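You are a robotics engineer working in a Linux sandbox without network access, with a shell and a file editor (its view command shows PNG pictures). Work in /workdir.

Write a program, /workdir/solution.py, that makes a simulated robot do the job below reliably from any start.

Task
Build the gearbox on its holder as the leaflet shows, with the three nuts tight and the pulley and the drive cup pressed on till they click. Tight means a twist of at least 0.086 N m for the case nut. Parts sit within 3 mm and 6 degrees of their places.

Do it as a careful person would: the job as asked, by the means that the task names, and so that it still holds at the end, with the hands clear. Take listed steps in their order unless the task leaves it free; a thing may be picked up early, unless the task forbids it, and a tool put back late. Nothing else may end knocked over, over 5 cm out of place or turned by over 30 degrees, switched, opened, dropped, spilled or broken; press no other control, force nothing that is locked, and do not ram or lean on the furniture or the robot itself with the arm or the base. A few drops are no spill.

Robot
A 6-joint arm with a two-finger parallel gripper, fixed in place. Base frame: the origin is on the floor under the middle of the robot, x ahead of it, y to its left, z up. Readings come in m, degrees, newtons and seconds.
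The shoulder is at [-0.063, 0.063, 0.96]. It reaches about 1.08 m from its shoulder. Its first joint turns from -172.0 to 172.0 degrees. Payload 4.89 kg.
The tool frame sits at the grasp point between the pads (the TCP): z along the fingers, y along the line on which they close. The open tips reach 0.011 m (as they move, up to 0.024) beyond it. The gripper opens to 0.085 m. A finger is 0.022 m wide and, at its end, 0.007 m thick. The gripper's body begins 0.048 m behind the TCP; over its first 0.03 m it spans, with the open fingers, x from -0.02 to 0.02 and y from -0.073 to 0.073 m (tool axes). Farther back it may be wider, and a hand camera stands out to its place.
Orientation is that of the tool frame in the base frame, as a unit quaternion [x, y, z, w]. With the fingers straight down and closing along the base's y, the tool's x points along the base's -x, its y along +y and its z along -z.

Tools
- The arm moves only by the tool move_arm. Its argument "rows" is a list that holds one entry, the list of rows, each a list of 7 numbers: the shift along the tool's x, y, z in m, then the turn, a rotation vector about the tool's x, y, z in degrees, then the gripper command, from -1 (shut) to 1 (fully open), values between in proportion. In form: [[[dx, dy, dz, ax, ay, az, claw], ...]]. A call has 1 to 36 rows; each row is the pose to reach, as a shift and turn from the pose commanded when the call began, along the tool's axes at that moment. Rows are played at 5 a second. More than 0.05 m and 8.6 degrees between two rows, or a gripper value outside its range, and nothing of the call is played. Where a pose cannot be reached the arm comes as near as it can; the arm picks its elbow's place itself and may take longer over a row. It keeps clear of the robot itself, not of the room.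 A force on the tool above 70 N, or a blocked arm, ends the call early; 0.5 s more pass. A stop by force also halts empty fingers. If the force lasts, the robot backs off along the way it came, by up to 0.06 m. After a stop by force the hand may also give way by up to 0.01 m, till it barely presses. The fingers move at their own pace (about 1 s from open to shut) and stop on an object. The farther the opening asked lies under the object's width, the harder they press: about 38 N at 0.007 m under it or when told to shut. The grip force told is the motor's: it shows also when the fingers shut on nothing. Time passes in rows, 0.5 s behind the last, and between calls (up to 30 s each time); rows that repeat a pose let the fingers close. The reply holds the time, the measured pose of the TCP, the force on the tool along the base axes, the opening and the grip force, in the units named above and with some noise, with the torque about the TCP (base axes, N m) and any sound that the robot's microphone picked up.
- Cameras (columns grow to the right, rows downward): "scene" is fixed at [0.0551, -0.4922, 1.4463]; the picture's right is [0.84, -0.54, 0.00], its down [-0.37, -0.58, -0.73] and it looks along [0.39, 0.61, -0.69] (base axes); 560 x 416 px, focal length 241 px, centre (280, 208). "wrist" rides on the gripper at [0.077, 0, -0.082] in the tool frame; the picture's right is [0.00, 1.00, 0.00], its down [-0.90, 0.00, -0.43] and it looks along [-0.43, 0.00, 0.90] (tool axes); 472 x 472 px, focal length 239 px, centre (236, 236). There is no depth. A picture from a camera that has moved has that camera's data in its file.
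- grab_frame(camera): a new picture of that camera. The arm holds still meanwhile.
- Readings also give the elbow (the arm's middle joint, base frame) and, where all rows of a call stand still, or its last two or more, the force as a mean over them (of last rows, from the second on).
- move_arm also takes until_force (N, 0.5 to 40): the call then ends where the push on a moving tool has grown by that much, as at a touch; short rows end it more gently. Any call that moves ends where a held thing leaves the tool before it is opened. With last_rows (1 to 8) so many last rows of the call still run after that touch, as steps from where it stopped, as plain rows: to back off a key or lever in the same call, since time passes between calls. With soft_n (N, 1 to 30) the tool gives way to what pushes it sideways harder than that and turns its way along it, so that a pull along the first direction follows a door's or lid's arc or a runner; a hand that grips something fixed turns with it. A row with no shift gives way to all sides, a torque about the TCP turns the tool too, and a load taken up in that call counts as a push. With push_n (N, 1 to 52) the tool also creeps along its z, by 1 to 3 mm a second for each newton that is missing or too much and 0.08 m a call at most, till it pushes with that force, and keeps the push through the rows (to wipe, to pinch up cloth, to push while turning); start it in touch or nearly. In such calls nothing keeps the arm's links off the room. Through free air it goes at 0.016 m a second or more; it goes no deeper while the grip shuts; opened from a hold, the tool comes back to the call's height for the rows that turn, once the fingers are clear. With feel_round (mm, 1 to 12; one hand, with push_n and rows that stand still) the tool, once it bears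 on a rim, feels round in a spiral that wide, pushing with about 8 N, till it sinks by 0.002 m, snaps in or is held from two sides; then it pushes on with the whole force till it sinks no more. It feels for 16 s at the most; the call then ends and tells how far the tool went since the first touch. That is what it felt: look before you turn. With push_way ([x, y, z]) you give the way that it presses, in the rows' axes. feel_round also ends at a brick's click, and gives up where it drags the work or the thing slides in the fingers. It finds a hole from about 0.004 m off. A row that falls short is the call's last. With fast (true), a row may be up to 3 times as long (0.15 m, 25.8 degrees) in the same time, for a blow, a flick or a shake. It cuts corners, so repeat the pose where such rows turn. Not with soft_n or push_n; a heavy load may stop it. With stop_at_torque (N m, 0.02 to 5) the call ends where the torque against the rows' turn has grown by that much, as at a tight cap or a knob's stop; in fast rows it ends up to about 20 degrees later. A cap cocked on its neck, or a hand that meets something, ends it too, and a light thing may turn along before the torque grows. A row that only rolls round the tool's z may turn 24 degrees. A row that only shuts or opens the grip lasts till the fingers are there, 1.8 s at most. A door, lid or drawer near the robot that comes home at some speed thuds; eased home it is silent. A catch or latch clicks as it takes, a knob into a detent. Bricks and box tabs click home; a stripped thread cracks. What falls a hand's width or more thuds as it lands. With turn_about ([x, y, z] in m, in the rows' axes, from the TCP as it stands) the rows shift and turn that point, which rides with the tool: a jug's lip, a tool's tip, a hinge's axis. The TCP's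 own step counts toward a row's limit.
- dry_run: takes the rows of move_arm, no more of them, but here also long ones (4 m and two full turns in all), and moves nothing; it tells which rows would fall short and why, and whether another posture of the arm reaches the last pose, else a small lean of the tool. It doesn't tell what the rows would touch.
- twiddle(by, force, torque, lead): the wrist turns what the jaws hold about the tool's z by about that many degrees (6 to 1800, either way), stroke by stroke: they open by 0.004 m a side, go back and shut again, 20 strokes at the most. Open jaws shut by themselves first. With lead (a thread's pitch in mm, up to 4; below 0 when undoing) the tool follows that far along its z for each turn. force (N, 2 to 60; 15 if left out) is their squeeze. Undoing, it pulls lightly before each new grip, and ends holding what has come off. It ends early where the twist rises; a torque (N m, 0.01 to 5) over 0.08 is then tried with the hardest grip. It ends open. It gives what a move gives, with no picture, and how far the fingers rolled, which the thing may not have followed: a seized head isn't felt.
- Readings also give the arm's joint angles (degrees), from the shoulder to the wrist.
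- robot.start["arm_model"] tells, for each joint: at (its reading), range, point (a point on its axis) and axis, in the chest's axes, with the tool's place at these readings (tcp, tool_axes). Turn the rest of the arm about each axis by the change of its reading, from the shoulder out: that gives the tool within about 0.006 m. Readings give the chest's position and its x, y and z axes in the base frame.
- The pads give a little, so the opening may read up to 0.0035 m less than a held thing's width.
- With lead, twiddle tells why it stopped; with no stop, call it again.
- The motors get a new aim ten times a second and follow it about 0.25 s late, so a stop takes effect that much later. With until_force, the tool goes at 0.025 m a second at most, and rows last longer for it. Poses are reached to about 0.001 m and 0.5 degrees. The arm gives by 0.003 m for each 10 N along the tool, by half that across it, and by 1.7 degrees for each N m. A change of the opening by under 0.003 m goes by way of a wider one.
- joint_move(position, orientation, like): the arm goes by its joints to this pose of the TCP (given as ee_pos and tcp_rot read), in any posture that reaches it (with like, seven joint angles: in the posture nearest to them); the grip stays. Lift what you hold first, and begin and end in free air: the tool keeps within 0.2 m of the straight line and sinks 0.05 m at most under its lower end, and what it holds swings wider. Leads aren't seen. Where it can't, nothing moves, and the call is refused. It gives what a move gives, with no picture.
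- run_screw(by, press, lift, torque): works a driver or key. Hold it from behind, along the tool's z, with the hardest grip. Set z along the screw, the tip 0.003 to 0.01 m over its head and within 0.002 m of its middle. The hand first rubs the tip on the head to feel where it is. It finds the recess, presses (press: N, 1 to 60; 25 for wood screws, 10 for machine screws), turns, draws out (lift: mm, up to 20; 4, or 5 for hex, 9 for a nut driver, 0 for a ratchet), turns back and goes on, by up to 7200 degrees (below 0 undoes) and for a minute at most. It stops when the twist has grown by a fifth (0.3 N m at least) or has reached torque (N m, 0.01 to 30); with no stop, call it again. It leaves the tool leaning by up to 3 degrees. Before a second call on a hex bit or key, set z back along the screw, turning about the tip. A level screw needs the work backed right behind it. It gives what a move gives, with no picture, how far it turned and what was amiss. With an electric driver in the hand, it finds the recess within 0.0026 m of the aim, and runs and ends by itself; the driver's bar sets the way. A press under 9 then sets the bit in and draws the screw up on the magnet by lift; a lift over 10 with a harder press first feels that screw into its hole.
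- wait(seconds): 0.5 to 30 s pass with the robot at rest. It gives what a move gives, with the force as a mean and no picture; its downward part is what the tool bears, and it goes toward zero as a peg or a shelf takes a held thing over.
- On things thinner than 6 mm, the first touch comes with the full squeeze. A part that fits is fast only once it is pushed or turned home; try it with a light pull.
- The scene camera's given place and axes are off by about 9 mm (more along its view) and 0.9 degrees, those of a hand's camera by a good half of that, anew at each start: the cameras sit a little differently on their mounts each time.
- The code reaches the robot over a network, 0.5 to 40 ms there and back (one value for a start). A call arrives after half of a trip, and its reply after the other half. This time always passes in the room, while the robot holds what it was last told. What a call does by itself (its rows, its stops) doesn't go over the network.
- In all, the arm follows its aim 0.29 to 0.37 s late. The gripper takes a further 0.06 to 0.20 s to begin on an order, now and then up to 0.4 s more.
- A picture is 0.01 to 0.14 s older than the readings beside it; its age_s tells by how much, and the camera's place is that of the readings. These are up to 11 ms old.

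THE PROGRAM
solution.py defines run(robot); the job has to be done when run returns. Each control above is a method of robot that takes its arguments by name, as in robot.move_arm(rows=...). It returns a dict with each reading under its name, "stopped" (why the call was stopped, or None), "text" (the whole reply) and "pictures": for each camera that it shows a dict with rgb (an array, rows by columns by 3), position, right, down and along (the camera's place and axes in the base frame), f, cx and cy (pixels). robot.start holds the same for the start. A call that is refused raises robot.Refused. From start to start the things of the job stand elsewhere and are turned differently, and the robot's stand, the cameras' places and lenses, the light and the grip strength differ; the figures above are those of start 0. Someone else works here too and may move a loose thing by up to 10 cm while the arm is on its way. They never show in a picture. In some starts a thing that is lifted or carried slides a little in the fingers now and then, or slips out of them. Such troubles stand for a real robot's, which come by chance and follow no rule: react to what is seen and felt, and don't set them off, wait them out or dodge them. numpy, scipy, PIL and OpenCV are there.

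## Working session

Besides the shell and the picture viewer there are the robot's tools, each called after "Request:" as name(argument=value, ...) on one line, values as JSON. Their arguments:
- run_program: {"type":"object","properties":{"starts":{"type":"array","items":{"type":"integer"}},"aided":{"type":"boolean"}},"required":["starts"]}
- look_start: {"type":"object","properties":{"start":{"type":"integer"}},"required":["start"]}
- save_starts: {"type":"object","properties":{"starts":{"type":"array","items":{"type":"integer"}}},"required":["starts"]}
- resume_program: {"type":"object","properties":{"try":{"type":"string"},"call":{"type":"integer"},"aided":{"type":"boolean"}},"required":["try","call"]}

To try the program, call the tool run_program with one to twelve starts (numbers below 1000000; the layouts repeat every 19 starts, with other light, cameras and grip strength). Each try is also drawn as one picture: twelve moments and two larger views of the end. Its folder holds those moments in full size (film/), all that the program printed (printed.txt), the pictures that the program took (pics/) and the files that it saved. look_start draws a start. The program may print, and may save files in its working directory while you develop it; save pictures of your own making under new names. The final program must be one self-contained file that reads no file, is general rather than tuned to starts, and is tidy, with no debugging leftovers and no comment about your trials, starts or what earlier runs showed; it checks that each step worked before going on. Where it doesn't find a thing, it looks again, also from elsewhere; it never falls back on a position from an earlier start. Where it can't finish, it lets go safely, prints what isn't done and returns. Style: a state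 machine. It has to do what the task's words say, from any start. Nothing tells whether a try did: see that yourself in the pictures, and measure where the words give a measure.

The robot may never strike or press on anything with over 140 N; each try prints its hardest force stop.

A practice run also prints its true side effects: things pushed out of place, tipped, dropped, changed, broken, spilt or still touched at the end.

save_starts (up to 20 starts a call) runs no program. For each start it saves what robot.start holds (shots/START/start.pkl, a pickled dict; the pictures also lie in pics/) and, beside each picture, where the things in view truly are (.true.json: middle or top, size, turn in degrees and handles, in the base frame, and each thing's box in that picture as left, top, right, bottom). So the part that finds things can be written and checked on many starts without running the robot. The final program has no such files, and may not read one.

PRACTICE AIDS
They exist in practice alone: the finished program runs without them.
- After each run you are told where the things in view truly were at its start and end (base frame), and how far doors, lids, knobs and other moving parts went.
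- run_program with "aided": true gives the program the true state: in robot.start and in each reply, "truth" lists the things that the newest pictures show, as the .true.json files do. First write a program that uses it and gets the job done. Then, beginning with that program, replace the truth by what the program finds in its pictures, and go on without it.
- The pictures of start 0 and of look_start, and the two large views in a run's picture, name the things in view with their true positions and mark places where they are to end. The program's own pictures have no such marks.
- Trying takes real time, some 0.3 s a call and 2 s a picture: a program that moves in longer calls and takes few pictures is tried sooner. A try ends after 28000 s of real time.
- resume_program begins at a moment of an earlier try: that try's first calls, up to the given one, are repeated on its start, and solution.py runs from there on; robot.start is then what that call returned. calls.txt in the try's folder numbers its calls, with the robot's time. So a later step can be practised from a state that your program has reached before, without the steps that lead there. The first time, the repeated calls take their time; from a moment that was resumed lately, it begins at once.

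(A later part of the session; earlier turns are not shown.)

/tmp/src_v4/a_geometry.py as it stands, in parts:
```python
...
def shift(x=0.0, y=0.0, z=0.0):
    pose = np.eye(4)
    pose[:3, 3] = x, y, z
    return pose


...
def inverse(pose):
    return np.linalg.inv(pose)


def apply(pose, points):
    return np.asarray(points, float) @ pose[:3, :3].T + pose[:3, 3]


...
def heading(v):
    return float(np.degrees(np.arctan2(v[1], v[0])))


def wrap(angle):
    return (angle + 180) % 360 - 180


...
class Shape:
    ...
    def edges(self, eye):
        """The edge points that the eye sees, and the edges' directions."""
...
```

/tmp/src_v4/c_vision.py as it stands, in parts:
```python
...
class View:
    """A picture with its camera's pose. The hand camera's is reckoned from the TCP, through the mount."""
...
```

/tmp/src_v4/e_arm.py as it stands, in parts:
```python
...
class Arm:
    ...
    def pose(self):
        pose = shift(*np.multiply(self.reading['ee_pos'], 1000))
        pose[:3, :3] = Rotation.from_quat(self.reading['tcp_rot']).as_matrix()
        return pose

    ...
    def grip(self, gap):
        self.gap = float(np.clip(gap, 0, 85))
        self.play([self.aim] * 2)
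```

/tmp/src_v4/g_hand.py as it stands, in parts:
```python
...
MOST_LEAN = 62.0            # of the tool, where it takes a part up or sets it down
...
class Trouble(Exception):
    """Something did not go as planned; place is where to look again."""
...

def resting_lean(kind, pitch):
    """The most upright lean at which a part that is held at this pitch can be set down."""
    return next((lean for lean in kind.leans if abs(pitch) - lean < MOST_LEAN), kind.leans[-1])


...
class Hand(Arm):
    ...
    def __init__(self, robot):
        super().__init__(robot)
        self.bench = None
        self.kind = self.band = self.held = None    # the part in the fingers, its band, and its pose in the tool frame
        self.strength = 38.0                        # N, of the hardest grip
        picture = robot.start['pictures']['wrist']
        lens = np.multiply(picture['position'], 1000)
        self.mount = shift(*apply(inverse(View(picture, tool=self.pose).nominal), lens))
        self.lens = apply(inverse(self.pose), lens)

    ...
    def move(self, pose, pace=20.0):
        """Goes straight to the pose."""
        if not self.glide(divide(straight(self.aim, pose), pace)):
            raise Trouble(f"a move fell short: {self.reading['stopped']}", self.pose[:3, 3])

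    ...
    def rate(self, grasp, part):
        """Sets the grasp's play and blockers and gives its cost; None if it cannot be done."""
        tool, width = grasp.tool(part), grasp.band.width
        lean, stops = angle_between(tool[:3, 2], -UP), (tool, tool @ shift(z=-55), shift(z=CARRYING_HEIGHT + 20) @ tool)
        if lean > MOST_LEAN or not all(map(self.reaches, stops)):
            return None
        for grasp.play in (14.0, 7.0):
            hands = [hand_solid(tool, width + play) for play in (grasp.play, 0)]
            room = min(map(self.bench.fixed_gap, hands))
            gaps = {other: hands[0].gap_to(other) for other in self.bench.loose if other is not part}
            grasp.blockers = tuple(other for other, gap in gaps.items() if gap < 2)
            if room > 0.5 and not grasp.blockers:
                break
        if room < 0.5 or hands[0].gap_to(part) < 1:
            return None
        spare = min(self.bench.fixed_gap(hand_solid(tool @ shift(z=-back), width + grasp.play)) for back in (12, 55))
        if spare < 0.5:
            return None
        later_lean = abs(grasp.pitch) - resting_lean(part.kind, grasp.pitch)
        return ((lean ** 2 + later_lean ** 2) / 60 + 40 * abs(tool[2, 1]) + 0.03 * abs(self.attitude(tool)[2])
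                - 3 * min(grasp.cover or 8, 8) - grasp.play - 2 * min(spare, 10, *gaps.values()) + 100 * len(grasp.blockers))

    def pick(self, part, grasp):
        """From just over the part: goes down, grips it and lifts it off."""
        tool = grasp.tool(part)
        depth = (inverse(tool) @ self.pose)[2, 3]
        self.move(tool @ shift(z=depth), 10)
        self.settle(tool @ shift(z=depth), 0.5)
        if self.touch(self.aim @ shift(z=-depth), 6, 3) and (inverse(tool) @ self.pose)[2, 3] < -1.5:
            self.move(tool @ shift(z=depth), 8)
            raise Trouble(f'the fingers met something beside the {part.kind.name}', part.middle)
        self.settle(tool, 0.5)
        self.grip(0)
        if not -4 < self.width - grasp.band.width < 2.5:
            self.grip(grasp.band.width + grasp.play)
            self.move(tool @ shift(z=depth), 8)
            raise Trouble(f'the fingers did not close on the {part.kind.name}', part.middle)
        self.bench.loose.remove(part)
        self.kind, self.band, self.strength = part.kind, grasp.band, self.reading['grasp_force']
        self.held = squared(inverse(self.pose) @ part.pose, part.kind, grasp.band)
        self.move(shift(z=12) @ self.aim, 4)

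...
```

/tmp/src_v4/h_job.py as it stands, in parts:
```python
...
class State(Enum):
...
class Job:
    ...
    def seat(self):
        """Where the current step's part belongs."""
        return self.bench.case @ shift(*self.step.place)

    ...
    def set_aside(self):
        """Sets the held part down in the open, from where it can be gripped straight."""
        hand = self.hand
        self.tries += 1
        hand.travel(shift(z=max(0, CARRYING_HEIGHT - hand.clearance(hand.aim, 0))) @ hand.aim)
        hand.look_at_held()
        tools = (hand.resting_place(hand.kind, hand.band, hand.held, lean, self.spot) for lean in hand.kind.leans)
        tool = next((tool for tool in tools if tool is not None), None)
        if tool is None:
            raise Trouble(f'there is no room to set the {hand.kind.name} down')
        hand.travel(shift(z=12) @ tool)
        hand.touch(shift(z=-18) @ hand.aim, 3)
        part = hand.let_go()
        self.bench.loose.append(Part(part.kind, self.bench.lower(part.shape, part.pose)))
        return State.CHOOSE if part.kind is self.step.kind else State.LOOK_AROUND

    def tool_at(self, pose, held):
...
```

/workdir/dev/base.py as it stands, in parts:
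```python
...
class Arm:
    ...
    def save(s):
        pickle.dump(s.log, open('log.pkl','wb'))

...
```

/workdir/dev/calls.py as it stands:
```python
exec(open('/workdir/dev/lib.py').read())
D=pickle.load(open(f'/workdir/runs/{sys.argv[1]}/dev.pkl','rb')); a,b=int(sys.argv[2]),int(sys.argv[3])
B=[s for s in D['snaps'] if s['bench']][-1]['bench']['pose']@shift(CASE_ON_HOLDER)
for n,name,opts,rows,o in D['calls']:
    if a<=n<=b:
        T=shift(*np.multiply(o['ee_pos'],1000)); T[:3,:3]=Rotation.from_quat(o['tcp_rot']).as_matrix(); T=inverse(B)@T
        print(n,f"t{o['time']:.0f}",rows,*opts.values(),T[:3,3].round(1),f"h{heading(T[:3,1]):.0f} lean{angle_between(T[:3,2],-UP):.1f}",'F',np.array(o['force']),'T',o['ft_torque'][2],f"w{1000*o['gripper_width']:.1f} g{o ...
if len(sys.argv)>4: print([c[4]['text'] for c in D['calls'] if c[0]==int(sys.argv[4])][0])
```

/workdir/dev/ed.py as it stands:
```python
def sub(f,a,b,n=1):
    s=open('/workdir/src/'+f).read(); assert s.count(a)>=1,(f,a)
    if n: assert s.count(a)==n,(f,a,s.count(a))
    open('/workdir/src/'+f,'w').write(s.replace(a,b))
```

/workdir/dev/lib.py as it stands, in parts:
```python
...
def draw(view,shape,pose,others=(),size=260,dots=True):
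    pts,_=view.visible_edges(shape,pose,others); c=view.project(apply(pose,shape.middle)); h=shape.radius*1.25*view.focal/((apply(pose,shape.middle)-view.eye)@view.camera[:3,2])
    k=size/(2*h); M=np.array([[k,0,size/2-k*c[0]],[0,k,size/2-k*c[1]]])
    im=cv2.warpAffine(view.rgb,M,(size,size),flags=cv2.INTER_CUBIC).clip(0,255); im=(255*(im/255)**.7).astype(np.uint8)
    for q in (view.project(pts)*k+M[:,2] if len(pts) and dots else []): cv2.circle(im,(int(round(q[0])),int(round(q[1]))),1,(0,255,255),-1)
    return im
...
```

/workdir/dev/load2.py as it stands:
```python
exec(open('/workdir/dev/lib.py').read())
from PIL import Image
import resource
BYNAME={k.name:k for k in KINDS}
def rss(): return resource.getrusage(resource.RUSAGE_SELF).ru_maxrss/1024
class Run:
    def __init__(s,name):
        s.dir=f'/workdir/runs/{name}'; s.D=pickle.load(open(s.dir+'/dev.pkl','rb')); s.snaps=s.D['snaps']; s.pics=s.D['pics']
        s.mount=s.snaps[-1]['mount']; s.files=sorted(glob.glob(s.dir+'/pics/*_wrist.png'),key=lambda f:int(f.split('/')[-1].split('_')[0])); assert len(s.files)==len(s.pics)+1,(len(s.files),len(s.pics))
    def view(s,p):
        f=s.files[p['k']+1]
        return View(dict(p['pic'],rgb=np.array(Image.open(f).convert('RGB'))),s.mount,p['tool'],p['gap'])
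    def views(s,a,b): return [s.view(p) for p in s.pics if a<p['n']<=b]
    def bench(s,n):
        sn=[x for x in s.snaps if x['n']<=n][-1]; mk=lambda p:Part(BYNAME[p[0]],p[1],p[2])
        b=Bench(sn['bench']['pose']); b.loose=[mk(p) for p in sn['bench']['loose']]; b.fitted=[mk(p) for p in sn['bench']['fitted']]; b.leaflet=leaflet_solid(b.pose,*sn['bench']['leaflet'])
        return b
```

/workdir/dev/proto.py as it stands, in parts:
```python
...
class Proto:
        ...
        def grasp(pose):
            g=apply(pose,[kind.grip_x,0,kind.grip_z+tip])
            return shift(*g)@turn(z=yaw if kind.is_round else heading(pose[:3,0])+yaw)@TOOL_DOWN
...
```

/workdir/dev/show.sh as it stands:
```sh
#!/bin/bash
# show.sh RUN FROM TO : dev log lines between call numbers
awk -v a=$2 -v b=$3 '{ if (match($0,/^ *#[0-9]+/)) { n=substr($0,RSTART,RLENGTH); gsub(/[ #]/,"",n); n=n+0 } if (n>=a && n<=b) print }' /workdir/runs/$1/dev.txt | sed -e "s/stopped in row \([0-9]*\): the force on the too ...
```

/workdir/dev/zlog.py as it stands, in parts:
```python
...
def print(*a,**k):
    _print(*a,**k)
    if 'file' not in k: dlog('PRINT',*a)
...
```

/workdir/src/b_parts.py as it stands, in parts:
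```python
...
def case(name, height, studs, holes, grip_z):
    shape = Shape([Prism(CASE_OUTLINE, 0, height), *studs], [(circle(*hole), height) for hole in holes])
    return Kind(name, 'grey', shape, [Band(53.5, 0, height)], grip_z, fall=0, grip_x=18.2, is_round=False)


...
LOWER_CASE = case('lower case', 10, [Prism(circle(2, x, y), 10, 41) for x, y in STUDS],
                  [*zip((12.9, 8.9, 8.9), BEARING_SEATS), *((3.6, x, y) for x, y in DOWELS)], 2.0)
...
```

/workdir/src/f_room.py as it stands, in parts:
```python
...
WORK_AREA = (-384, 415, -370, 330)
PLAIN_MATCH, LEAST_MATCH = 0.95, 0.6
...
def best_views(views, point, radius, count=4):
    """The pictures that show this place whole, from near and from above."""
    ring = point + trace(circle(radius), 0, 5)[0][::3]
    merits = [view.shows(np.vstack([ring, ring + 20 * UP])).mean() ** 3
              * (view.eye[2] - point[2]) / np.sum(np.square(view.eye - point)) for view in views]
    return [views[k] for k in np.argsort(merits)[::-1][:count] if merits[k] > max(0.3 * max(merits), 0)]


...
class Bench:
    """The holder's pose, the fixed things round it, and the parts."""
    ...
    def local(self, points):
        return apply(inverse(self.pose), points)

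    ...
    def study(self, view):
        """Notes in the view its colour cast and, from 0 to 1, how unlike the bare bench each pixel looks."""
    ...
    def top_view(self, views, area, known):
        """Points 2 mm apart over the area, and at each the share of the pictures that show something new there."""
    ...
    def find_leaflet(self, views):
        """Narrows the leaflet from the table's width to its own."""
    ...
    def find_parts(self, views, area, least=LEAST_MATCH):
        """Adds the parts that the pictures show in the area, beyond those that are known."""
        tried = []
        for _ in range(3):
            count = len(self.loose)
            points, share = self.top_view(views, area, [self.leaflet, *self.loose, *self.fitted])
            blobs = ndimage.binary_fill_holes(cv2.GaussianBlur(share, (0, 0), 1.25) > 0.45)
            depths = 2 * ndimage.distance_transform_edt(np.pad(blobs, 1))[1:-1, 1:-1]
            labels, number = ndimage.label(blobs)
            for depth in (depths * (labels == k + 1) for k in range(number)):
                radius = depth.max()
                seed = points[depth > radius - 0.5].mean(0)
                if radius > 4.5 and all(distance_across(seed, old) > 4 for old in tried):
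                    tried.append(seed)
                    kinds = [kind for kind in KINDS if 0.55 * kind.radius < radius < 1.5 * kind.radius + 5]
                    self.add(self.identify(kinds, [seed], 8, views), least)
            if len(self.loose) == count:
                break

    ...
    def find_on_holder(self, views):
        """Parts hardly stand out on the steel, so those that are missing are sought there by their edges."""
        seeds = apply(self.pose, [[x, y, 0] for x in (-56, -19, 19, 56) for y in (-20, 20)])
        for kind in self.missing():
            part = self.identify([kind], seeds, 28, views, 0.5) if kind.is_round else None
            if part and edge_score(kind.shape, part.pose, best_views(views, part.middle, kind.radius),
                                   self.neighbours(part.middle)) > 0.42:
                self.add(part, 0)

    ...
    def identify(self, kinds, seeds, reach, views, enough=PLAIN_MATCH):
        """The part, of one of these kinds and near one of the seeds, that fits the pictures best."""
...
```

```bash
cd /workdir; dev/show.sh 022_start100 0 330 230 | grep -v "refit\|held\|gripped\|TOUCH" | head -60; echo; dev/show.sh 022_start97 0 60 250;  grep -n "upper case" runs/022_start97/dev.txt | grep -v "^.*CHOOSE" | cut -c1-220 | head -12; grep -n "upper case" runs/020_start68/dev.txt | grep -v "^.*CHOOSE" | cut -c1-220 | head -12
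```

```text
#0 t=0 FIND_BENCH lower case at 0, 0 mm tries 0
#16 t=33 SURVEY lower case at 0, 0 mm tries 0
    cpu 87
    14 loose: lower case [-188.  -33.   12.] lean 0/0 like 1.05 e 0.8; differential gear [-42. -40.  23.] lean 0/0 like 0.75 e 0.5 missing ['small bearing', 'top shaft']
    TRUE [(array([-188.,  -34.,   12.]), 0)]
#56 t=99 PICK lower case at 0, 0 mm tries 0 [differential gear [-42.5 -39.8  22.5] lean 0 w10 p0 c0.0 play 14 aside True]
#65 t=148 SET_ASIDE lower case at 0, 0 mm tries 0
#72 t=163 LOOK_AROUND lower case at 0, 0 mm tries 1
    cpu 46
    15 loose: lower case [-188.  -33.   12.] lean 0/0 like 1.05 e 0.8 missing ['top shaft']
    TRUE [(array([-188.,  -34.,   12.]), 0)]
#90 t=194 PICK lower case at 0, 0 mm tries 1 [lower case [-188.2  -32.8   11.9] lean 0 w53.5 p0 c0.0 play 14 aside False]
#103 t=246 INSERT lower case at 0, 0 mm tries 1
#133 t=303 CHECK lower case at 0, 0 mm tries 1
    felt -0.3
#138 t=312 PICK small bearing at 56, 0 mm tries 0 [small bearing [-40.1 -53.1  -4.7] lean 0 w16 p0 c0.0 play 14 aside False]
PRINT pick: the fingers met something beside the small bearing
#149 t=330 LOOK_AROUND small bearing at 56, 0 mm tries 1
    cpu 52
    14 loose: small bearing [ -52. -218.   -7.] lean 0/0 like 0.99 e 0.6; small bearing [-40. -53.  -5.] lean 0/0 like 1.18 e 0.5 missing ['top shaft']
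    TRUE [(array([-40., -53.,  -5.]), 0), (array([ -53., -218.,   -7.]), 0)]
#168 t=362 PICK small bearing at 56, 0 mm tries 1 [small bearing [-40.1 -53.2  -4.6] lean 0 w16 p-10 c2.9 play 14 aside True]
#178 t=412 SET_ASIDE small bearing at 56, 0 mm tries 1
#185 t=426 PICK small bearing at 56, 0 mm tries 2 [small bearing [-20.8 -74.9  -4.6] lean 0 w16 p0 c0.0 play 14 aside False]
#199 t=445 INSERT small bearing at 56, 0 mm tries 2
    DROP small bearing work=False row 6/16 at [ -0.8 -45.7  53.4]
PRINT insert: the small bearing slipped out of the fingers
#200 t=450 LOOK_AROUND small bearing at 56, 0 mm tries 3
    cpu 22
    15 loose: small bearing [ -52. -218.   -7.] lean 0/0 like 0.99 e 0.6; small bearing [ -3. -61.  -5.] lean 0/180 like 1.20 e 0.6; top shaft [93. -3.  1.] lean 99/102 like 0.68 e 0.8 missing []
    TRUE [(array([ -53., -218.,   -7.]), 0), (array([ -3., -61.,  -4.]), 180)]
#218 t=480 PICK small bearing at 56, 0 mm tries 3 [small bearing [ -3.2 -60.6  -4.6] lean 0 w16 p0 c0.0 play 14 aside False]
PRINT pick: the fingers met something beside the small bearing
#226 t=518 LOOK_AROUND small bearing at 56, 0 mm tries 4
    cpu 51
    14 loose: small bearing [ -52. -218.   -7.] lean 0/0 like 0.99 e 0.6; small bearing [ -3. -61.  -5.] lean 0/180 like 1.20 e 0.5 missing ['top shaft']
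    TRUE [(array([ -53., -218.,   -7.]), 0), (array([ -3., -61.,  -4.]), 180)]
#245 t=550 PICK small bearing at 56, 0 mm tries 4 [small bearing [ -3.2 -60.9  -4.6] lean 0 w16 p0 c0.0 play 14 aside False]
#257 t=601 INSERT small bearing at 56, 0 mm tries 4
#272 t=624 CHECK small bearing at 56, 0 mm tries 4
    felt 0.1
#277 t=632 PICK small bearing at 33, 0 mm tries 0 [small bearing [ -52.3 -218.    -6.6] lean 0 w16 p0 c0.0 play 14 aside False]
#287 t=650 INSERT small bearing at 33, 0 mm tries 0
    DROP small bearing work=False row 8/17 at [ -22.7 -109.3   65.4]
PRINT insert: the small bearing slipped out of the fingers
#288 t=655 LOOK_AROUND small bearing at 33, 0 mm tries 1
    cpu 13
    14 loose: top shaft [94. -2.  0.] lean 95/102 like 0.65 e 1.4; small bearing [ -30. -125.   -7.] lean 0/180 like 1.01 e 0.6 missing []
    TRUE [(array([ -30., -125.,   -6.]), 180), (array([30.,  0., 10.]), 180)]
#306 t=686 PICK small bearing at 33, 0 mm tries 1 [small bearing [ -29.7 -124.8   -6.7] lean 0 w16 p0 c0.0 play 14 aside False]
#323 t=724 INSERT small bearing at 33, 0 mm tries 1

#0 t=0 FIND_BENCH lower case at 0, 0 mm tries 0
#16 t=34 SURVEY lower case at 0, 0 mm tries 0
    cpu 50
    15 loose: lower case [-144. -146.   11.] lean 1/1 like 1.02 e 1.0; differential gear [-250.   61.   15.] lean 29/29 like 0.94 e 0.9; top shaft [-42.  90.  15.] lean 0/0 like 0.77 e 0.6 missing ['upper case']
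    TRUE [(array([-143., -147.,   12.]), 1)]
#57 t=98 PICK lower case at 0, 0 mm tries 0 [lower case [-143.6 -146.1   11.2] lean 1 w53.5 p0 c0.0 play 14 aside False]
    refit moved [-0.3 -0.3 -0.1] like 1.05 lean 0.5 err [ 0.3 -0.1 -0.9] tilt 1 yaw -0.2
    refit moved [-0.4 -0.1 -0.3] like 1.06 lean 1.5 err [-0.1 -0.2 -1.1] tilt 1 yaw -0.2
    gripped w 53.9
4:    15 loose: lower case [-144. -146.   11.] lean 1/1 like 1.02 e 1.0; differential gear [-250.   61.   15.] lean 29/29 like 0.94 e 0.9; top shaft [-42.  90.  15.] lean 0/0 like 0.77 e 0.6 missing ['upper case']
16:    15 loose: differential gear [-250.   61.   15.] lean 29/29 like 0.94 e 0.9; top shaft [-42.  90.  15.] lean 0/0 like 0.77 e 0.6; lower case [-90. -99.  12.] lean 1/0 like 1.03 e 0.3 missing ['upper case']
39:    14 loose: small bearing [-83. 153.  -5.] lean 0/0 like 0.91 e 0.4; small bearing [-151.  -21.   -5.] lean 0/0 like 1.08 e 0.4; differential gear [-250.   61.   15.] lean 28/29 like 0.86 e 1.2; top shaft [-42.  91.
85:    11 loose: differential gear [-250.   61.   15.] lean 28/29 like 0.86 e 1.2; top shaft [-43.  91.  15.] lean 0/0 like 0.77 e 0.6 missing ['upper case']
129:#429 t=751 SURVEY upper case at 0, 0 mm tries 0
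131:    9 loose: upper case [171.  87.   3.] lean 0/0 like 1.15 e 0.7 missing []
134:#478 t=823 PICK upper case at 0, 0 mm tries 0 [upper case [171.1  86.8   3.2] lean 0 w53.5 p10 c15.2 play 14 aside True]
138:#500 t=872 SET_ASIDE upper case at 0, 0 mm tries 0
142:#507 t=888 PICK upper case at 0, 0 mm tries 1 [upper case [ 144.  -190.3    1.2] lean 0 w53.5 p0 c0.0 play 14 aside False]
146:#533 t=917 INSERT upper case at 0, 0 mm tries 1
147:    DROP upper case work=False row 6/16 at [ 103.  -133.6   85.1]
148:PRINT insert: the upper case slipped out of the fingers
4:    15 loose: lower case [-152. -116.   12.] lean 2/2 like 1.08 e 0.8; differential gear [ 44. -10.  23.] lean 0/0 like 0.79 e 0.6; top shaft [-37. 131.  15.] lean 0/0 like 0.77 e 0.6 missing ['upper case']
16:    15 loose: lower case [-152. -116.   12.] lean 2/2 like 1.08 e 0.8; top shaft [-37. 131.  15.] lean 0/0 like 0.77 e 0.6 missing ['upper case']
```

```bash
cd /workdir; python dev/calls.py 022_start100 143 149; dev/show.sh 022_start100 138 149 200; python dev/calls.py 022_start100 221 226;  dev/show.sh 022_start100 218 226 200; grep -n "met something" -B4 runs/022_start100/dev.txt | tail -6 | cut -c1-200
cat > /tmp/a4.py <<'E'
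exec(open('/workdir/dev/load2.py').read())
R=Run('022_start97'); n=57; b=Bench(R.bench(n).pose); V=R.views(16,n)
for v in V: b.study(v)
b.find_leaflet(V)
points,share=b.top_view(V,WORK_AREA,[b.leaflet])
blobs = ndimage.binary_fill_holes(cv2.GaussianBlur(share, (0, 0), 1.25) > 0.45)
Image.fromarray(np.hstack([(255*share[::-1]).astype(np.uint8),255*blobs[::-1].astype(np.uint8)])).resize((1600,700)).save('/tmp/a4.png')
_id=Bench.identify
def idf(s,kinds,seeds,reach,views,enough=PLAIN_MATCH):
    r=_id(s,kinds,seeds,reach,views,enough)
    if len(seeds)==1 and np.linalg.norm(s.local(seeds[0])[:2]-[171,87])<70: print(s.local(seeds[0]),[k.name for k in kinds],r and (r.kind.name,s.local(r.middle),r.likeness),len(best_views(views,seeds[0],13)))
    return r
Bench.identify=idf
b.find_parts(V,(100,260,20,160))
E
python /tmp/a4.py
```

```text
143 t323 8 [-14.2 -52.7  30.7] h-178 lean0.3 F [-0.6  0.9  0.1] T 0.04 w30.6 g0.2 
145 t325 6 [-14.2 -52.6  30.8] h-178 lean0.3 F [0.  0.3 0.9] T -0.01 w30.6 g0.0 
146 t326 1 [-13.  -53.5  30.5] h-178 lean0.3 F [0.4 0.1 0.4] T -0.02 w30.6 g0.0 
147 t326 1 [-13.3 -53.4  30.4] h-178 lean0.3 F [ 0.3 -0.9  0.3] T 0.0 w30.6 g0.1 
148 t328 4 6 [-13.5 -53.2  23.4] h-178 lean0.3 F [-1.4  0.   0.3] T 0.02 w30.6 g0.1 stopped in row 4: the force on the tool changed by as much a
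149 t330 6 [-14.5 -53.2  29.6] h-178 lean0.3 F [-0.3  0.   0.2] T 0.0 w30.6 g0.1 
#138 t=312 PICK small bearing at 56, 0 mm tries 0 [small bearing [-40.1 -53.1  -4.7] lean 0 w16 p0 c0.0 play 14 aside False]
    refit moved [-0.1 -0.2 -0. ] like 1.08 lean 0.0 err [-0.1 -0.3  0.5] tilt 0
    refit moved [0.  0.1 0. ] like 0.92 lean 0.0 err [-0.1 -0.2  0.5] tilt 0
    #148 {uf: 6} tcp [-13.5 -53.2  23.4] F [-1.4  0.   0.3] Tz 0.02 w 30.6 TOUCH r4 
PRINT pick: the fingers met something beside the small bearing
#149 t=330 LOOK_AROUND small bearing at 56, 0 mm tries 1
    cpu 52
    14 loose: small bearing [ -52. -218.   -7.] lean 0/0 like 0.99 e 0.6; small bearing [-40. -53.  -5.] lean 0/0 like 1.18 e 0.5 missing ['top shaft']
    TRUE [(array([-40., -53.,  -5.]), 0), (array([ -53., -218.,   -7.]), 0)]
221 t511 8 [ 23.2 -61.1  74.2] h-156 lean0.2 F [ 0.4 -0.2 -0.4] T -0.02 w30.3 g0.1 
222 t513 8 [ 23.  -61.1  30.8] h-156 lean0.2 F [-0.1 -0.3  1.2] T 0.0 w30.3 g0.1 
224 t515 6 [ 23.  -61.1  30.8] h-156 lean0.2 F [ 0.9 -0.2 -0.8] T -0.02 w30.3 g0.1 
225 t517 4 6 [ 23.6 -60.2  23.2] h-156 lean0.3 F [ 0.9  0.1 -0.4] T 0.01 w30.3 g0.1 stopped in row 4: the force on the tool changed by as much a
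226 t518 6 [ 23.7 -60.4  29.4] h-156 lean0.2 F [0.1 0.4 0.8] T 0.01 w30.3 g0.1 
#218 t=480 PICK small bearing at 56, 0 mm tries 3 [small bearing [ -3.2 -60.6  -4.6] lean 0 w16 p0 c0.0 play 14 aside False]
    refit moved [-0.4 -0.  -0. ] like 1.07 lean 0.0 err [ 0.   0.  -0.5] tilt 180
    refit moved [ 0.1 -0.   0. ] like 1.01 lean 0.0 err [ 0.1  0.  -0.5] tilt 180
    #225 {uf: 6} tcp [ 23.6 -60.2  23.2] F [ 0.9  0.1 -0.4] Tz 0.01 w 30.3 TOUCH r4 
PRINT pick: the fingers met something beside the small bearing
#226 t=518 LOOK_AROUND small bearing at 56, 0 mm tries 4
    cpu 51
    14 loose: small bearing [ -52. -218.   -7.] lean 0/0 like 0.99 e 0.6; small bearing [ -3. -61.  -5.] lean 0/180 like 1.20 e 0.5 missing ['top shaft']
    TRUE [(array([ -53., -218.,   -7.]), 0), (array([ -3., -61.,  -4.]), 180)]
--
119-#367 t=797 PICK top shaft at 56, 0 mm tries 0 [top shaft [94.  -2.5  0. ] lean 95 w7.0 p45 c7.8 play 14 aside True]
120-    refit moved [ 0.3  1.1 -0.4] like 0.60 lean 97.9 err [ 0.4 -0.2 -0.3] tilt 102
121-    refit moved [-0.4  0.5 -1.2] like 0.63 lean 103.5 err [-0.1  0.3 -1.5] tilt 102
122-    #376 {'until_force': 6} tcp [145.6  -2.   14. ] F [0.4 0.5 0.7] Tz -0.01 w 20.9 stopped in row 8: the force on the tool changed by as much as was asked; the commanded pose now lies on the row'
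123:PRINT pick: the fingers met something beside the top shaft
[168.  78.  -4.] ['lower case', 'upper case', 'differential gear'] ('upper case', array([157.75,  62.81,   2.69]), np.float64(0.5983147431955602)) 4
```

View /tmp/a4.png

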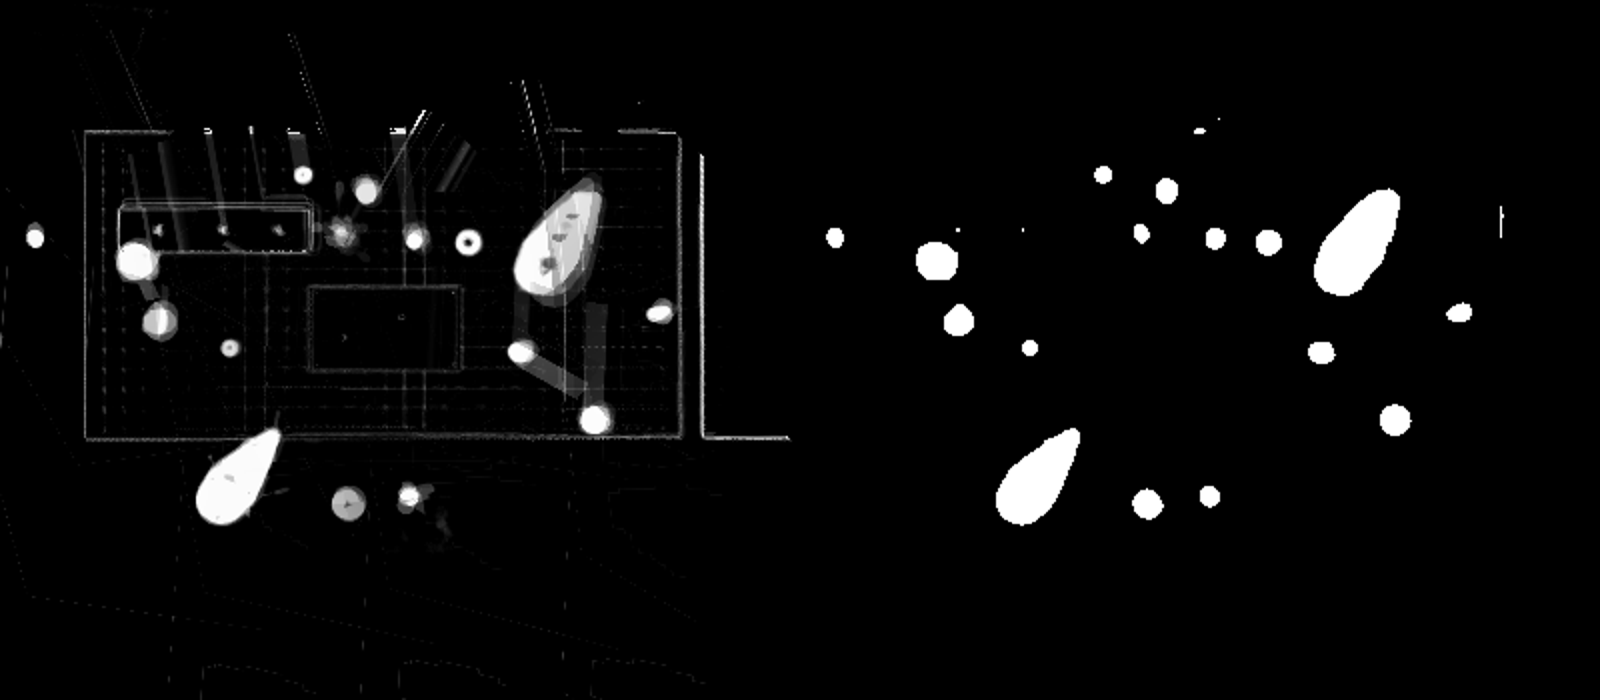

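```bash
cd /workdir; cat > /tmp/e2.py <<'E'
exec(open('/workdir/dev/ed.py').read())
sub('f_room.py','self.identify(kinds, [seed], 8, views)','self.identify(kinds, [seed], max(8, 0.6 * radius), views)')
sub('g_hand.py','''        self.strength = 38.0                        # N, of the hardest grip
''','''        self.strength = 38.0                        # N, of the hardest grip
        self.misses = []                            # tool poses at which a grip has failed
''')
sub('g_hand.py','''        if lean > MOST_LEAN or not all(map(self.reaches, stops)):
            return None
''','''        if lean > MOST_LEAN or not all(map(self.reaches, stops)) or any(same_grip(tool, old) for old in self.misses):
            return None
''')
sub('g_hand.py','''                - 3 * min(grasp.cover or 8, 8) - grasp.play - 2 * min(spare, 10, *gaps.values()) + 100 * len(grasp.blockers))
''','''                - 3 * min(grasp.cover or 8, 8) - grasp.play - 5 * min(room, 2.5) - 2 * min(spare, 10, *gaps.values())
                + 100 * len(grasp.blockers))
''')
sub('g_hand.py','''def resting_lean(kind, pitch):''','''def same_grip(tool, other):
    step = inverse(tool) @ other
    return np.linalg.norm(step[:3, 3]) < 1.5 and min(abs(step[1, 1]), step[2, 2]) > 0.996


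def resting_lean(kind, pitch):''')
sub('g_hand.py','''            self.move(tool @ shift(z=depth), 8)
            raise Trouble(f'the fingers met''','''            self.misses.append(tool)
            self.move(tool @ shift(z=depth), 8)
            raise Trouble(f'the fingers met''')
sub('g_hand.py','''            self.grip(grasp.band.width + grasp.play)
            self.move(tool @ shift(z=depth), 8)
            raise Trouble(f'the fingers did not''','''            self.grip(grasp.band.width + grasp.play)
            self.move(tool @ shift(z=depth), 8)
            raise Trouble(f'the fingers did not''')
sub('h_job.py','''        return State.CHOOSE if part.kind is self.step.kind else State.LOOK_AROUND
''','''        if not self.aside:
            self.spot = self.seat[:3, 3]
        return State.CHOOSE if self.aside and part.kind is self.step.kind else State.LOOK_AROUND
''')
E
python /tmp/e2.py
cat > /tmp/a5.py <<'E'
exec(open('/workdir/dev/load2.py').read())
R=Run('022_start113'); b=R.bench(123); V=R.views(123,141)
for v in V: b.study(v)
t=[t for p in R.pics if 123<p['n']<=141 for t in p['truth'] if t['name']=='lower gear case'][0]
print(t, b.local(np.multiply(t['centre'],1000)), wrap(t['yaw']-heading(b.pose[:3,0])))
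_id=Bench.identify
def idf(s,kinds,seeds,reach,views,enough=PLAIN_MATCH):
    r=_id(s,kinds,seeds,reach,views,enough)
    print(s.local(seeds[0]),reach,[k.name for k in kinds],r and (r.kind.name,s.local(r.middle),r.lean,wrap(heading(r.pose[:3,0])-heading(b.pose[:3,0])),r.likeness))
    global last
    if r and not r.kind.is_round: last=r
    return r
Bench.identify=idf
b.find_parts(V,(-140,140,-140,140))
ims=[draw(v,LOWER_CASE.shape,last.pose,size=330) for v in V[-4:]]
Image.fromarray(np.hstack(ims)).save('/tmp/a5.png')
E
python /tmp/a5.py; python dev/t_survey.py 022_start97
```

```text
{'name': 'lower gear case', 'centre': [0.342, 0.561, 0.774], 'size': [0.112, 0.054, 0.041], 'yaw': -58.0, 'tilt': 9, 'foot_top_z': [0.747, 0.8]} [ 4.89  5.72 24.24] -12.795522663413976
[-54. -28.   4.] 8 ['large bearing', 'small bearing', 'differential gear', 'idler gear', 'top shaft', 'large carrier', 'small carrier', 'case nut', 'belt pulley', 'drive cup'] ('idler gear', array([-53.27, -30.95,  13.38]), 91.87631754164688, -84.82001127352814, np.float64(0.6545317140862814))
[20. -2.  4.] 9.895453501482384 ['lower case', 'upper case', 'large bearing', 'small bearing', 'differential gear', 'idler gear', 'top shaft', 'large carrier', 'small carrier', 'case nut', 'belt pulley', 'drive cup'] ('drive cup', array([27.03, -3.46,  7.38]), 88.16886660036563, 93.58305623267472, np.float64(0.43123640785825124))
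[-42.   6.   4.] 8 ['large bearing', 'small bearing', 'idler gear', 'top shaft', 'large carrier', 'small carrier', 'case nut', 'belt pulley', 'drive cup'] ('small bearing', array([-43.91,   4.27,   3.35]), 9.545479552082124e-06, 45.2044775934379, np.float64(0.460853949199889))
[-3.6 31.2  4. ] 8 ['small bearing', 'top shaft', 'small carrier', 'case nut', 'drive cup'] ('small bearing', array([-4.41, 37.76,  7.49]), 90.47582715341895, 88.05077551855277, np.float64(0.4495644525736706))
022_start97 16 missing []  44sTraceback (most recent call last):
  File "/tmp/a5.py", line 15, in <module>
    ims=[draw(v,LOWER_CASE.shape,last.pose,size=330) for v in V[-4:]]
                                 ^^^^
NameError: name 'last' is not defined. Did you mean: 'list'?
```

View /tmp/a5.png

```text
The path /tmp/a5.png does not exist. Please provide a valid path.
```

```bash
cd /workdir; cat > /tmp/a5.py <<'E'
exec(open('/workdir/dev/load2.py').read())
R=Run('022_start113'); b=R.bench(123); V=R.views(123,141)
for v in V: b.study(v)
points,share=b.top_view(V,(-100,100,-70,70),[b.leaflet])
ims=[draw(v,LOWER_CASE.shape,b.case,size=300,dots=False) for v in V[-4:]]
S=[]
for v in V[-4:]:
    w=View.__new__(View); vars(w).update(vars(v)); w.image=np.dstack([255*v.standout]*3).astype(np.uint8); S.append(draw(w,LOWER_CASE.shape,b.case,size=300,dots=False))
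Image.fromarray(np.vstack([np.hstack(ims),np.hstack(S)])).save('/tmp/a5.png')
seeds = apply(b.pose, [[x, y, 0] for x in (-30,0) for y in (0,)])
t0=time.time()
p=b.identify([LOWER_CASE],seeds,28,V,.5); print(b.local(p.middle),p.lean,wrap(heading(p.pose[:3,0])-heading(b.pose[:3,0])),p.likeness,time.time()-t0)
E
python /tmp/a5.py
```

```text
[ 4.78  5.26 23.61] 8.480011835734892 -13.184988884189409 0.8446259415295779 7.095775365829468
```

View /tmp/a5.png

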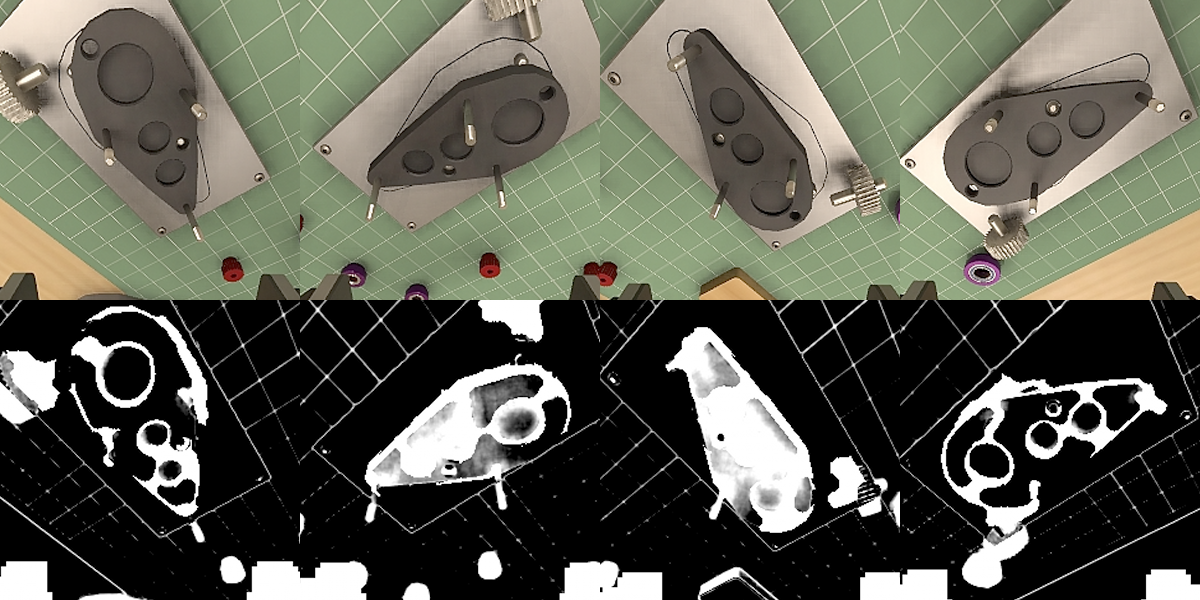

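```bash
cd /workdir; python - <<'E'
exec(open('/workdir/dev/ed.py').read())
sub('f_room.py','part = self.identify([kind], seeds, 28, views, 0.5) if kind.is_round else None','part = self.identify([kind], seeds, 28, views, 0.5)')
sub('f_room.py','"""Parts hardly stand out on the steel, so those that are missing are sought there by their edges."""','"""Parts may not stand out on the holder or the cases, so missing ones are sought there by their edges."""')
E
grep -n "no way" runs/022_start98/dev.txt | head -1; awk '/no way/{exit} {a[NR]=$0} END{for(i=NR-14;i<NR;i++) print a[i]}' runs/022_start98/dev.txt | cut -c1-260; grep -n -i "floor\|nut" runs/022_start109/dev.txt | grep -v CHOOSE | grep -i "drop\|TRUE\|print" | cut -c1-200
```

```text
189:PRINT choose: there is no way to grip the small carrier
    gripped w 20.0
#583 t=1035 INSERT small carrier at 33, 0 mm tries 0
    DROP small carrier work=True row 16/19 at [ 6.7  0.  80. ]
PRINT insert: the small carrier slipped out of the fingers
#584 t=1042 CHECK small carrier at 33, 0 mm tries 1
    #587 {'until_force': 4} tcp [32.1  0.8 65.7] F [0.3 0.4 0. ] Tz -0.01 w 13.4 stopped in row 7: the force on the tool changed by as much as was asked; the commanded pose now lies on the row's line, as far along as the tool got 
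    felt 3.0
PRINT check: the small carrier does not sit in its place
#588 t=1048 LOOK_AROUND small carrier at 33, 0 mm tries 2
    cpu 20
    7 loose: small carrier [30.  1. 38.] lean 180/0 like 0.35 e 5.1 missing []
    TRUE [(array([29.,  0., 33.]), 0), (array([ 7.,  3., 39.]), 37)]
#606 t=1079 CHOOSE small carrier at 33, 0 mm tries 2
    cpu 12
257:    DROP case nut work=True row 13/16 at [ -8.1 -20.4  81.5]
258:PRINT insert: the case nut slipped out of the fingers
262:PRINT check: the case nut does not sit in its place
275:PRINT check: the case nut does not sit in its place
288:PRINT check: the case nut does not sit in its place
```

```bash
cd /workdir; dev/show.sh 022_start98 560 700 220 | head -50; cat > /tmp/a6.py <<'E'
exec(open('/workdir/dev/load2.py').read())
R=Run('022_start98'); b=R.bench(588); V=R.views(588,606)
ims=[draw(v,LOWER_CASE.shape,b.case@shift(z=20),size=320,dots=False) for v in V[-4:]]
Image.fromarray(np.hstack(ims)).save('/tmp/a6.png')
E
python /tmp/a6.py
```

```text
    #562 {uf: 5} tcp [56.   1.  61.3] F [-0.3 -0.6  0.2] Tz -0.01 w 20.3 TOUCH r20 
    #563 {'push_n': 10, 'feel_round': 2.5} tcp [55.5  2.9 57. ] F [-8.6  3.1  8.3] Tz 0.0 w 20.2 None 
#566 t=1008 CHECK small carrier at 56, 0 mm tries 1
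    #570 {uf: 4} tcp [55.5  0.6 63.4] F [-0.2  0.4  0.9] Tz 0.01 w 13.1 TOUCH r7 
    felt 0.7
#571 t=1015 PICK small carrier at 33, 0 mm tries 0 [small carrier [244.  101.8  -2. ] lean 0 w20.4 p0 c0.0 play 14 aside False]
    refit moved [ 0.1 -0.1 -0. ] like 1.23 lean 0.0 err [0.4 0.5 0.1] tilt 0
    refit moved [-0.2  0.  -0. ] like 1.17 lean 0.0 err [0.2 0.5 0.1] tilt 0
    gripped w 20.0
#583 t=1035 INSERT small carrier at 33, 0 mm tries 0
    DROP small carrier work=True row 16/19 at [ 6.7  0.  80. ]
PRINT insert: the small carrier slipped out of the fingers
#584 t=1042 CHECK small carrier at 33, 0 mm tries 1
    #587 {uf: 4} tcp [32.1  0.8 65.7] F [0.3 0.4 0. ] Tz -0.01 w 13.4 TOUCH r7 
    felt 3.0
PRINT check: the small carrier does not sit in its place
#588 t=1048 LOOK_AROUND small carrier at 33, 0 mm tries 2
    cpu 20
    7 loose: small carrier [30.  1. 38.] lean 180/0 like 0.35 e 5.1 missing []
    TRUE [(array([29.,  0., 33.]), 0), (array([ 7.,  3., 39.]), 37)]
    cpu 12
PRINT choose: there is no way to grip the small carrier
#606 t=1079 LOOK_AROUND small carrier at 33, 0 mm tries 3
    cpu 22
    7 loose: small carrier [29.  0. 38.] lean 180/0 like 0.36 e 5.1 missing []
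    TRUE [(array([29.,  0., 33.]), 0), (array([ 7.,  3., 39.]), 37)]
    cpu 12
PRINT choose: there is no way to grip the small carrier
#624 t=1143 LOOK_AROUND small carrier at 33, 0 mm tries 4
    cpu 21
    7 loose: small carrier [30.  1. 38.] lean 180/0 like 0.37 e 5.1 missing []
    TRUE [(array([29.,  0., 33.]), 0), (array([ 7.,  3., 39.]), 37)]
    cpu 13
PRINT choose: there is no way to grip the small carrier
#642 t=1206 LOOK_AROUND small carrier at 33, 0 mm tries 5
    cpu 25
    7 loose: small carrier [30.  1. 38.] lean 180/0 like 0.36 e 5.1 missing []
    TRUE [(array([29.,  0., 33.]), 0), (array([ 7.,  3., 39.]), 37)]
    cpu 13
PRINT choose: there is no way to grip the small carrier
#660 t=1270 LOOK_AROUND small carrier at 33, 0 mm tries 6
    cpu 22
    7 loose: small carrier [30.  1. 38.] lean 180/0 like 0.36 e 5.1 missing []
    TRUE [(array([29.,  0., 33.]), 0), (array([ 7.,  3., 39.]), 37)]
    cpu 13
PRINT choose: there is no way to grip the small carrier
#678 t=1334 LOOK_AROUND small carrier at 33, 0 mm tries 7
    cpu 25
    7 loose: small carrier [29.  0. 38.] lean 180/0 like 0.38 e 5.1 missing []
    TRUE [(array([29.,  0., 33.]), 0), (array([ 7.,  3., 39.]), 37)]
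```

View /tmp/a6.png

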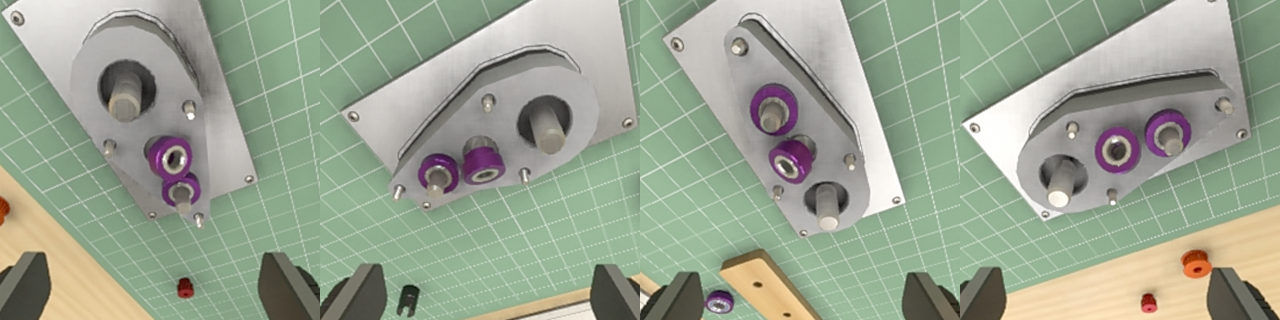

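```bash
cd /workdir; L=($(ls -d runs/*/ | while read d; do [ -f $d/dev.pkl ] && basename $d; done | grep -v "^016")); A=(); B=(); for i in ${!L[@]}; do if (( i % 2 )); then A+=(${L[$i]}); else B+=(${L[$i]}); fi; done; (OMP_NUM_THREADS=1 python dev/t_survey.py ${A[@]} > /tmp/s1.txt 2>&1 &  OMP_NUM_THREADS=1 python dev/t_survey.py ${B[@]} > /tmp/s2.txt 2>&1; wait); cat /tmp/s1.txt /tmp/s2.txt | sort | cut -c1-220
```

```text
Still running in the background as job /tmp/bash_jobs.1000/149a549d2ca8 (pid 29412).
```

```bash
cat /tmp/bash_jobs.1000/149a549d2ca8/stdout
```

```text
017_start0 16 missing []  68s
017_start1 16 missing []  39s
017_start11 16 missing [] HOLDER differential gear [ 44. -10.  23.] lean 0 like 0.83 e 0.8 52s
017_start13 16 missing []  65s
017_start16 16 missing []  42s
017_start18 16 missing [] HOLDER idler gear [34.  6. 15.] lean 0 like 0.71 e 0.8 48s
017_start2 16 missing []  53s
017_start3 16 missing [] top shaft [-27.  99.  15.] lean 0 like 0.71 e 0.5 44s
017_start4 16 missing []  54s
017_start5 16 missing [] HOLDER differential gear [-43. -39.  23.] lean 0 like 0.79 e 0.9; HOLDER top shaft [28. -4. 23.] lean 0 like 0.92 e 0.5 63s
017_start7 16 missing []  34s
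017_start9 16 missing []  58s
018_start1 16 missing []  40s
018_start11 16 missing [] HOLDER differential gear [ 44. -10.  23.] lean 0 like 0.83 e 0.9 51s
018_start13 16 missing []  57s
018_start7 16 missing []  30s
019_start38 16 missing []  58s
019_start40 16 missing []  66s
019_start45 16 missing []  64s
019_start47 16 missing []  73s
021_start76 16 missing []  96s
021_start77 16 missing []  71s
021_start80 16 missing []  66s
021_start82 16 missing []  82s
021_start83 16 missing []  72s
021_start84 17 missing [] small bearing [ 50. 212.  -1.] lean 79 like 0.61 e 195.1 67s
021_start86 16 missing []  84s
021_start87 16 missing [] HOLDER differential gear [ 44. -10.  23.] lean 0 like 0.85 e 1.0 67s
021_start88 16 missing []  64s
021_start89 16 missing []  77s
021_start90 16 missing []  68s
021_start93 16 missing []  87s
022_start100 16 missing [] HOLDER differential gear [-42. -40.  23.] lean 0 like 0.72 e 0.6; HOLDER top shaft [28. -4. 23.] lean 0 like 0.69 e 0.6; small bearing [-39. -55.   0.] lean 91 like 0.67 e 5.8 78s
022_start102 16 missing []  78s
022_start104 16 missing []  83s
022_start105 16 missing []  75s
022_start108 16 missing []  104s
022_start109 16 missing []  65s
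022_start110 16 missing []  63s
022_start111 16 missing []  68s
022_start113 16 missing [] HOLDER idler gear [-10. -19.  14.] lean 90 like 0.75 e 1.4 79s
022_start96 16 missing []  79s
022_start97 16 missing []  59s
022_start98 16 missing []  63s
```

```bash
cd /workdir; cat dev/mk.py; python dev/mk.py && python dev/t_fake.py 0 2>&1 | tail -3; grep -c DROP solution.py
```

```text
"""mk.py [--stop 'expr'] [--resume RUN CALL] [--final] [--extra file]"""
import sys,glob,pickle,base64
a=sys.argv[1:]
src=''.join(open(f).read() for f in sorted(glob.glob('/workdir/src/[a-y]_*.py')))
if '--final' not in a:
    src+='\nimport pickle,base64\nSTOP=RESUME=None\n'
    if '--stop' in a: src+=f"STOP=lambda job,state,nxt: {a[a.index('--stop')+1]}\n"
    if '--resume' in a:
        i=a.index('--resume'); D=pickle.load(open(f'/workdir/runs/{a[i+1]}/dev.pkl','rb'))
        snap=[s for s in D['snaps'] if s['n']==int(a[i+2])][0]
        R=dict(snap=snap,start={k:D['start'][k] for k in('arm_model','chest position')})
        src+=f"RESUME=pickle.loads(base64.b64decode({base64.b64encode(pickle.dumps(R))!r}))\n"; print('resume',snap['state'])
    src+=open('/workdir/dev/zlog.py').read()
    if '--extra' in a: src+=open(a[a.index('--extra')+1]).read()
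compile(src,'solution.py','exec'); open('/workdir/solution.py','w').write(src)
The gearbox is built.
327 calls 2775 rows 9 s
0
```

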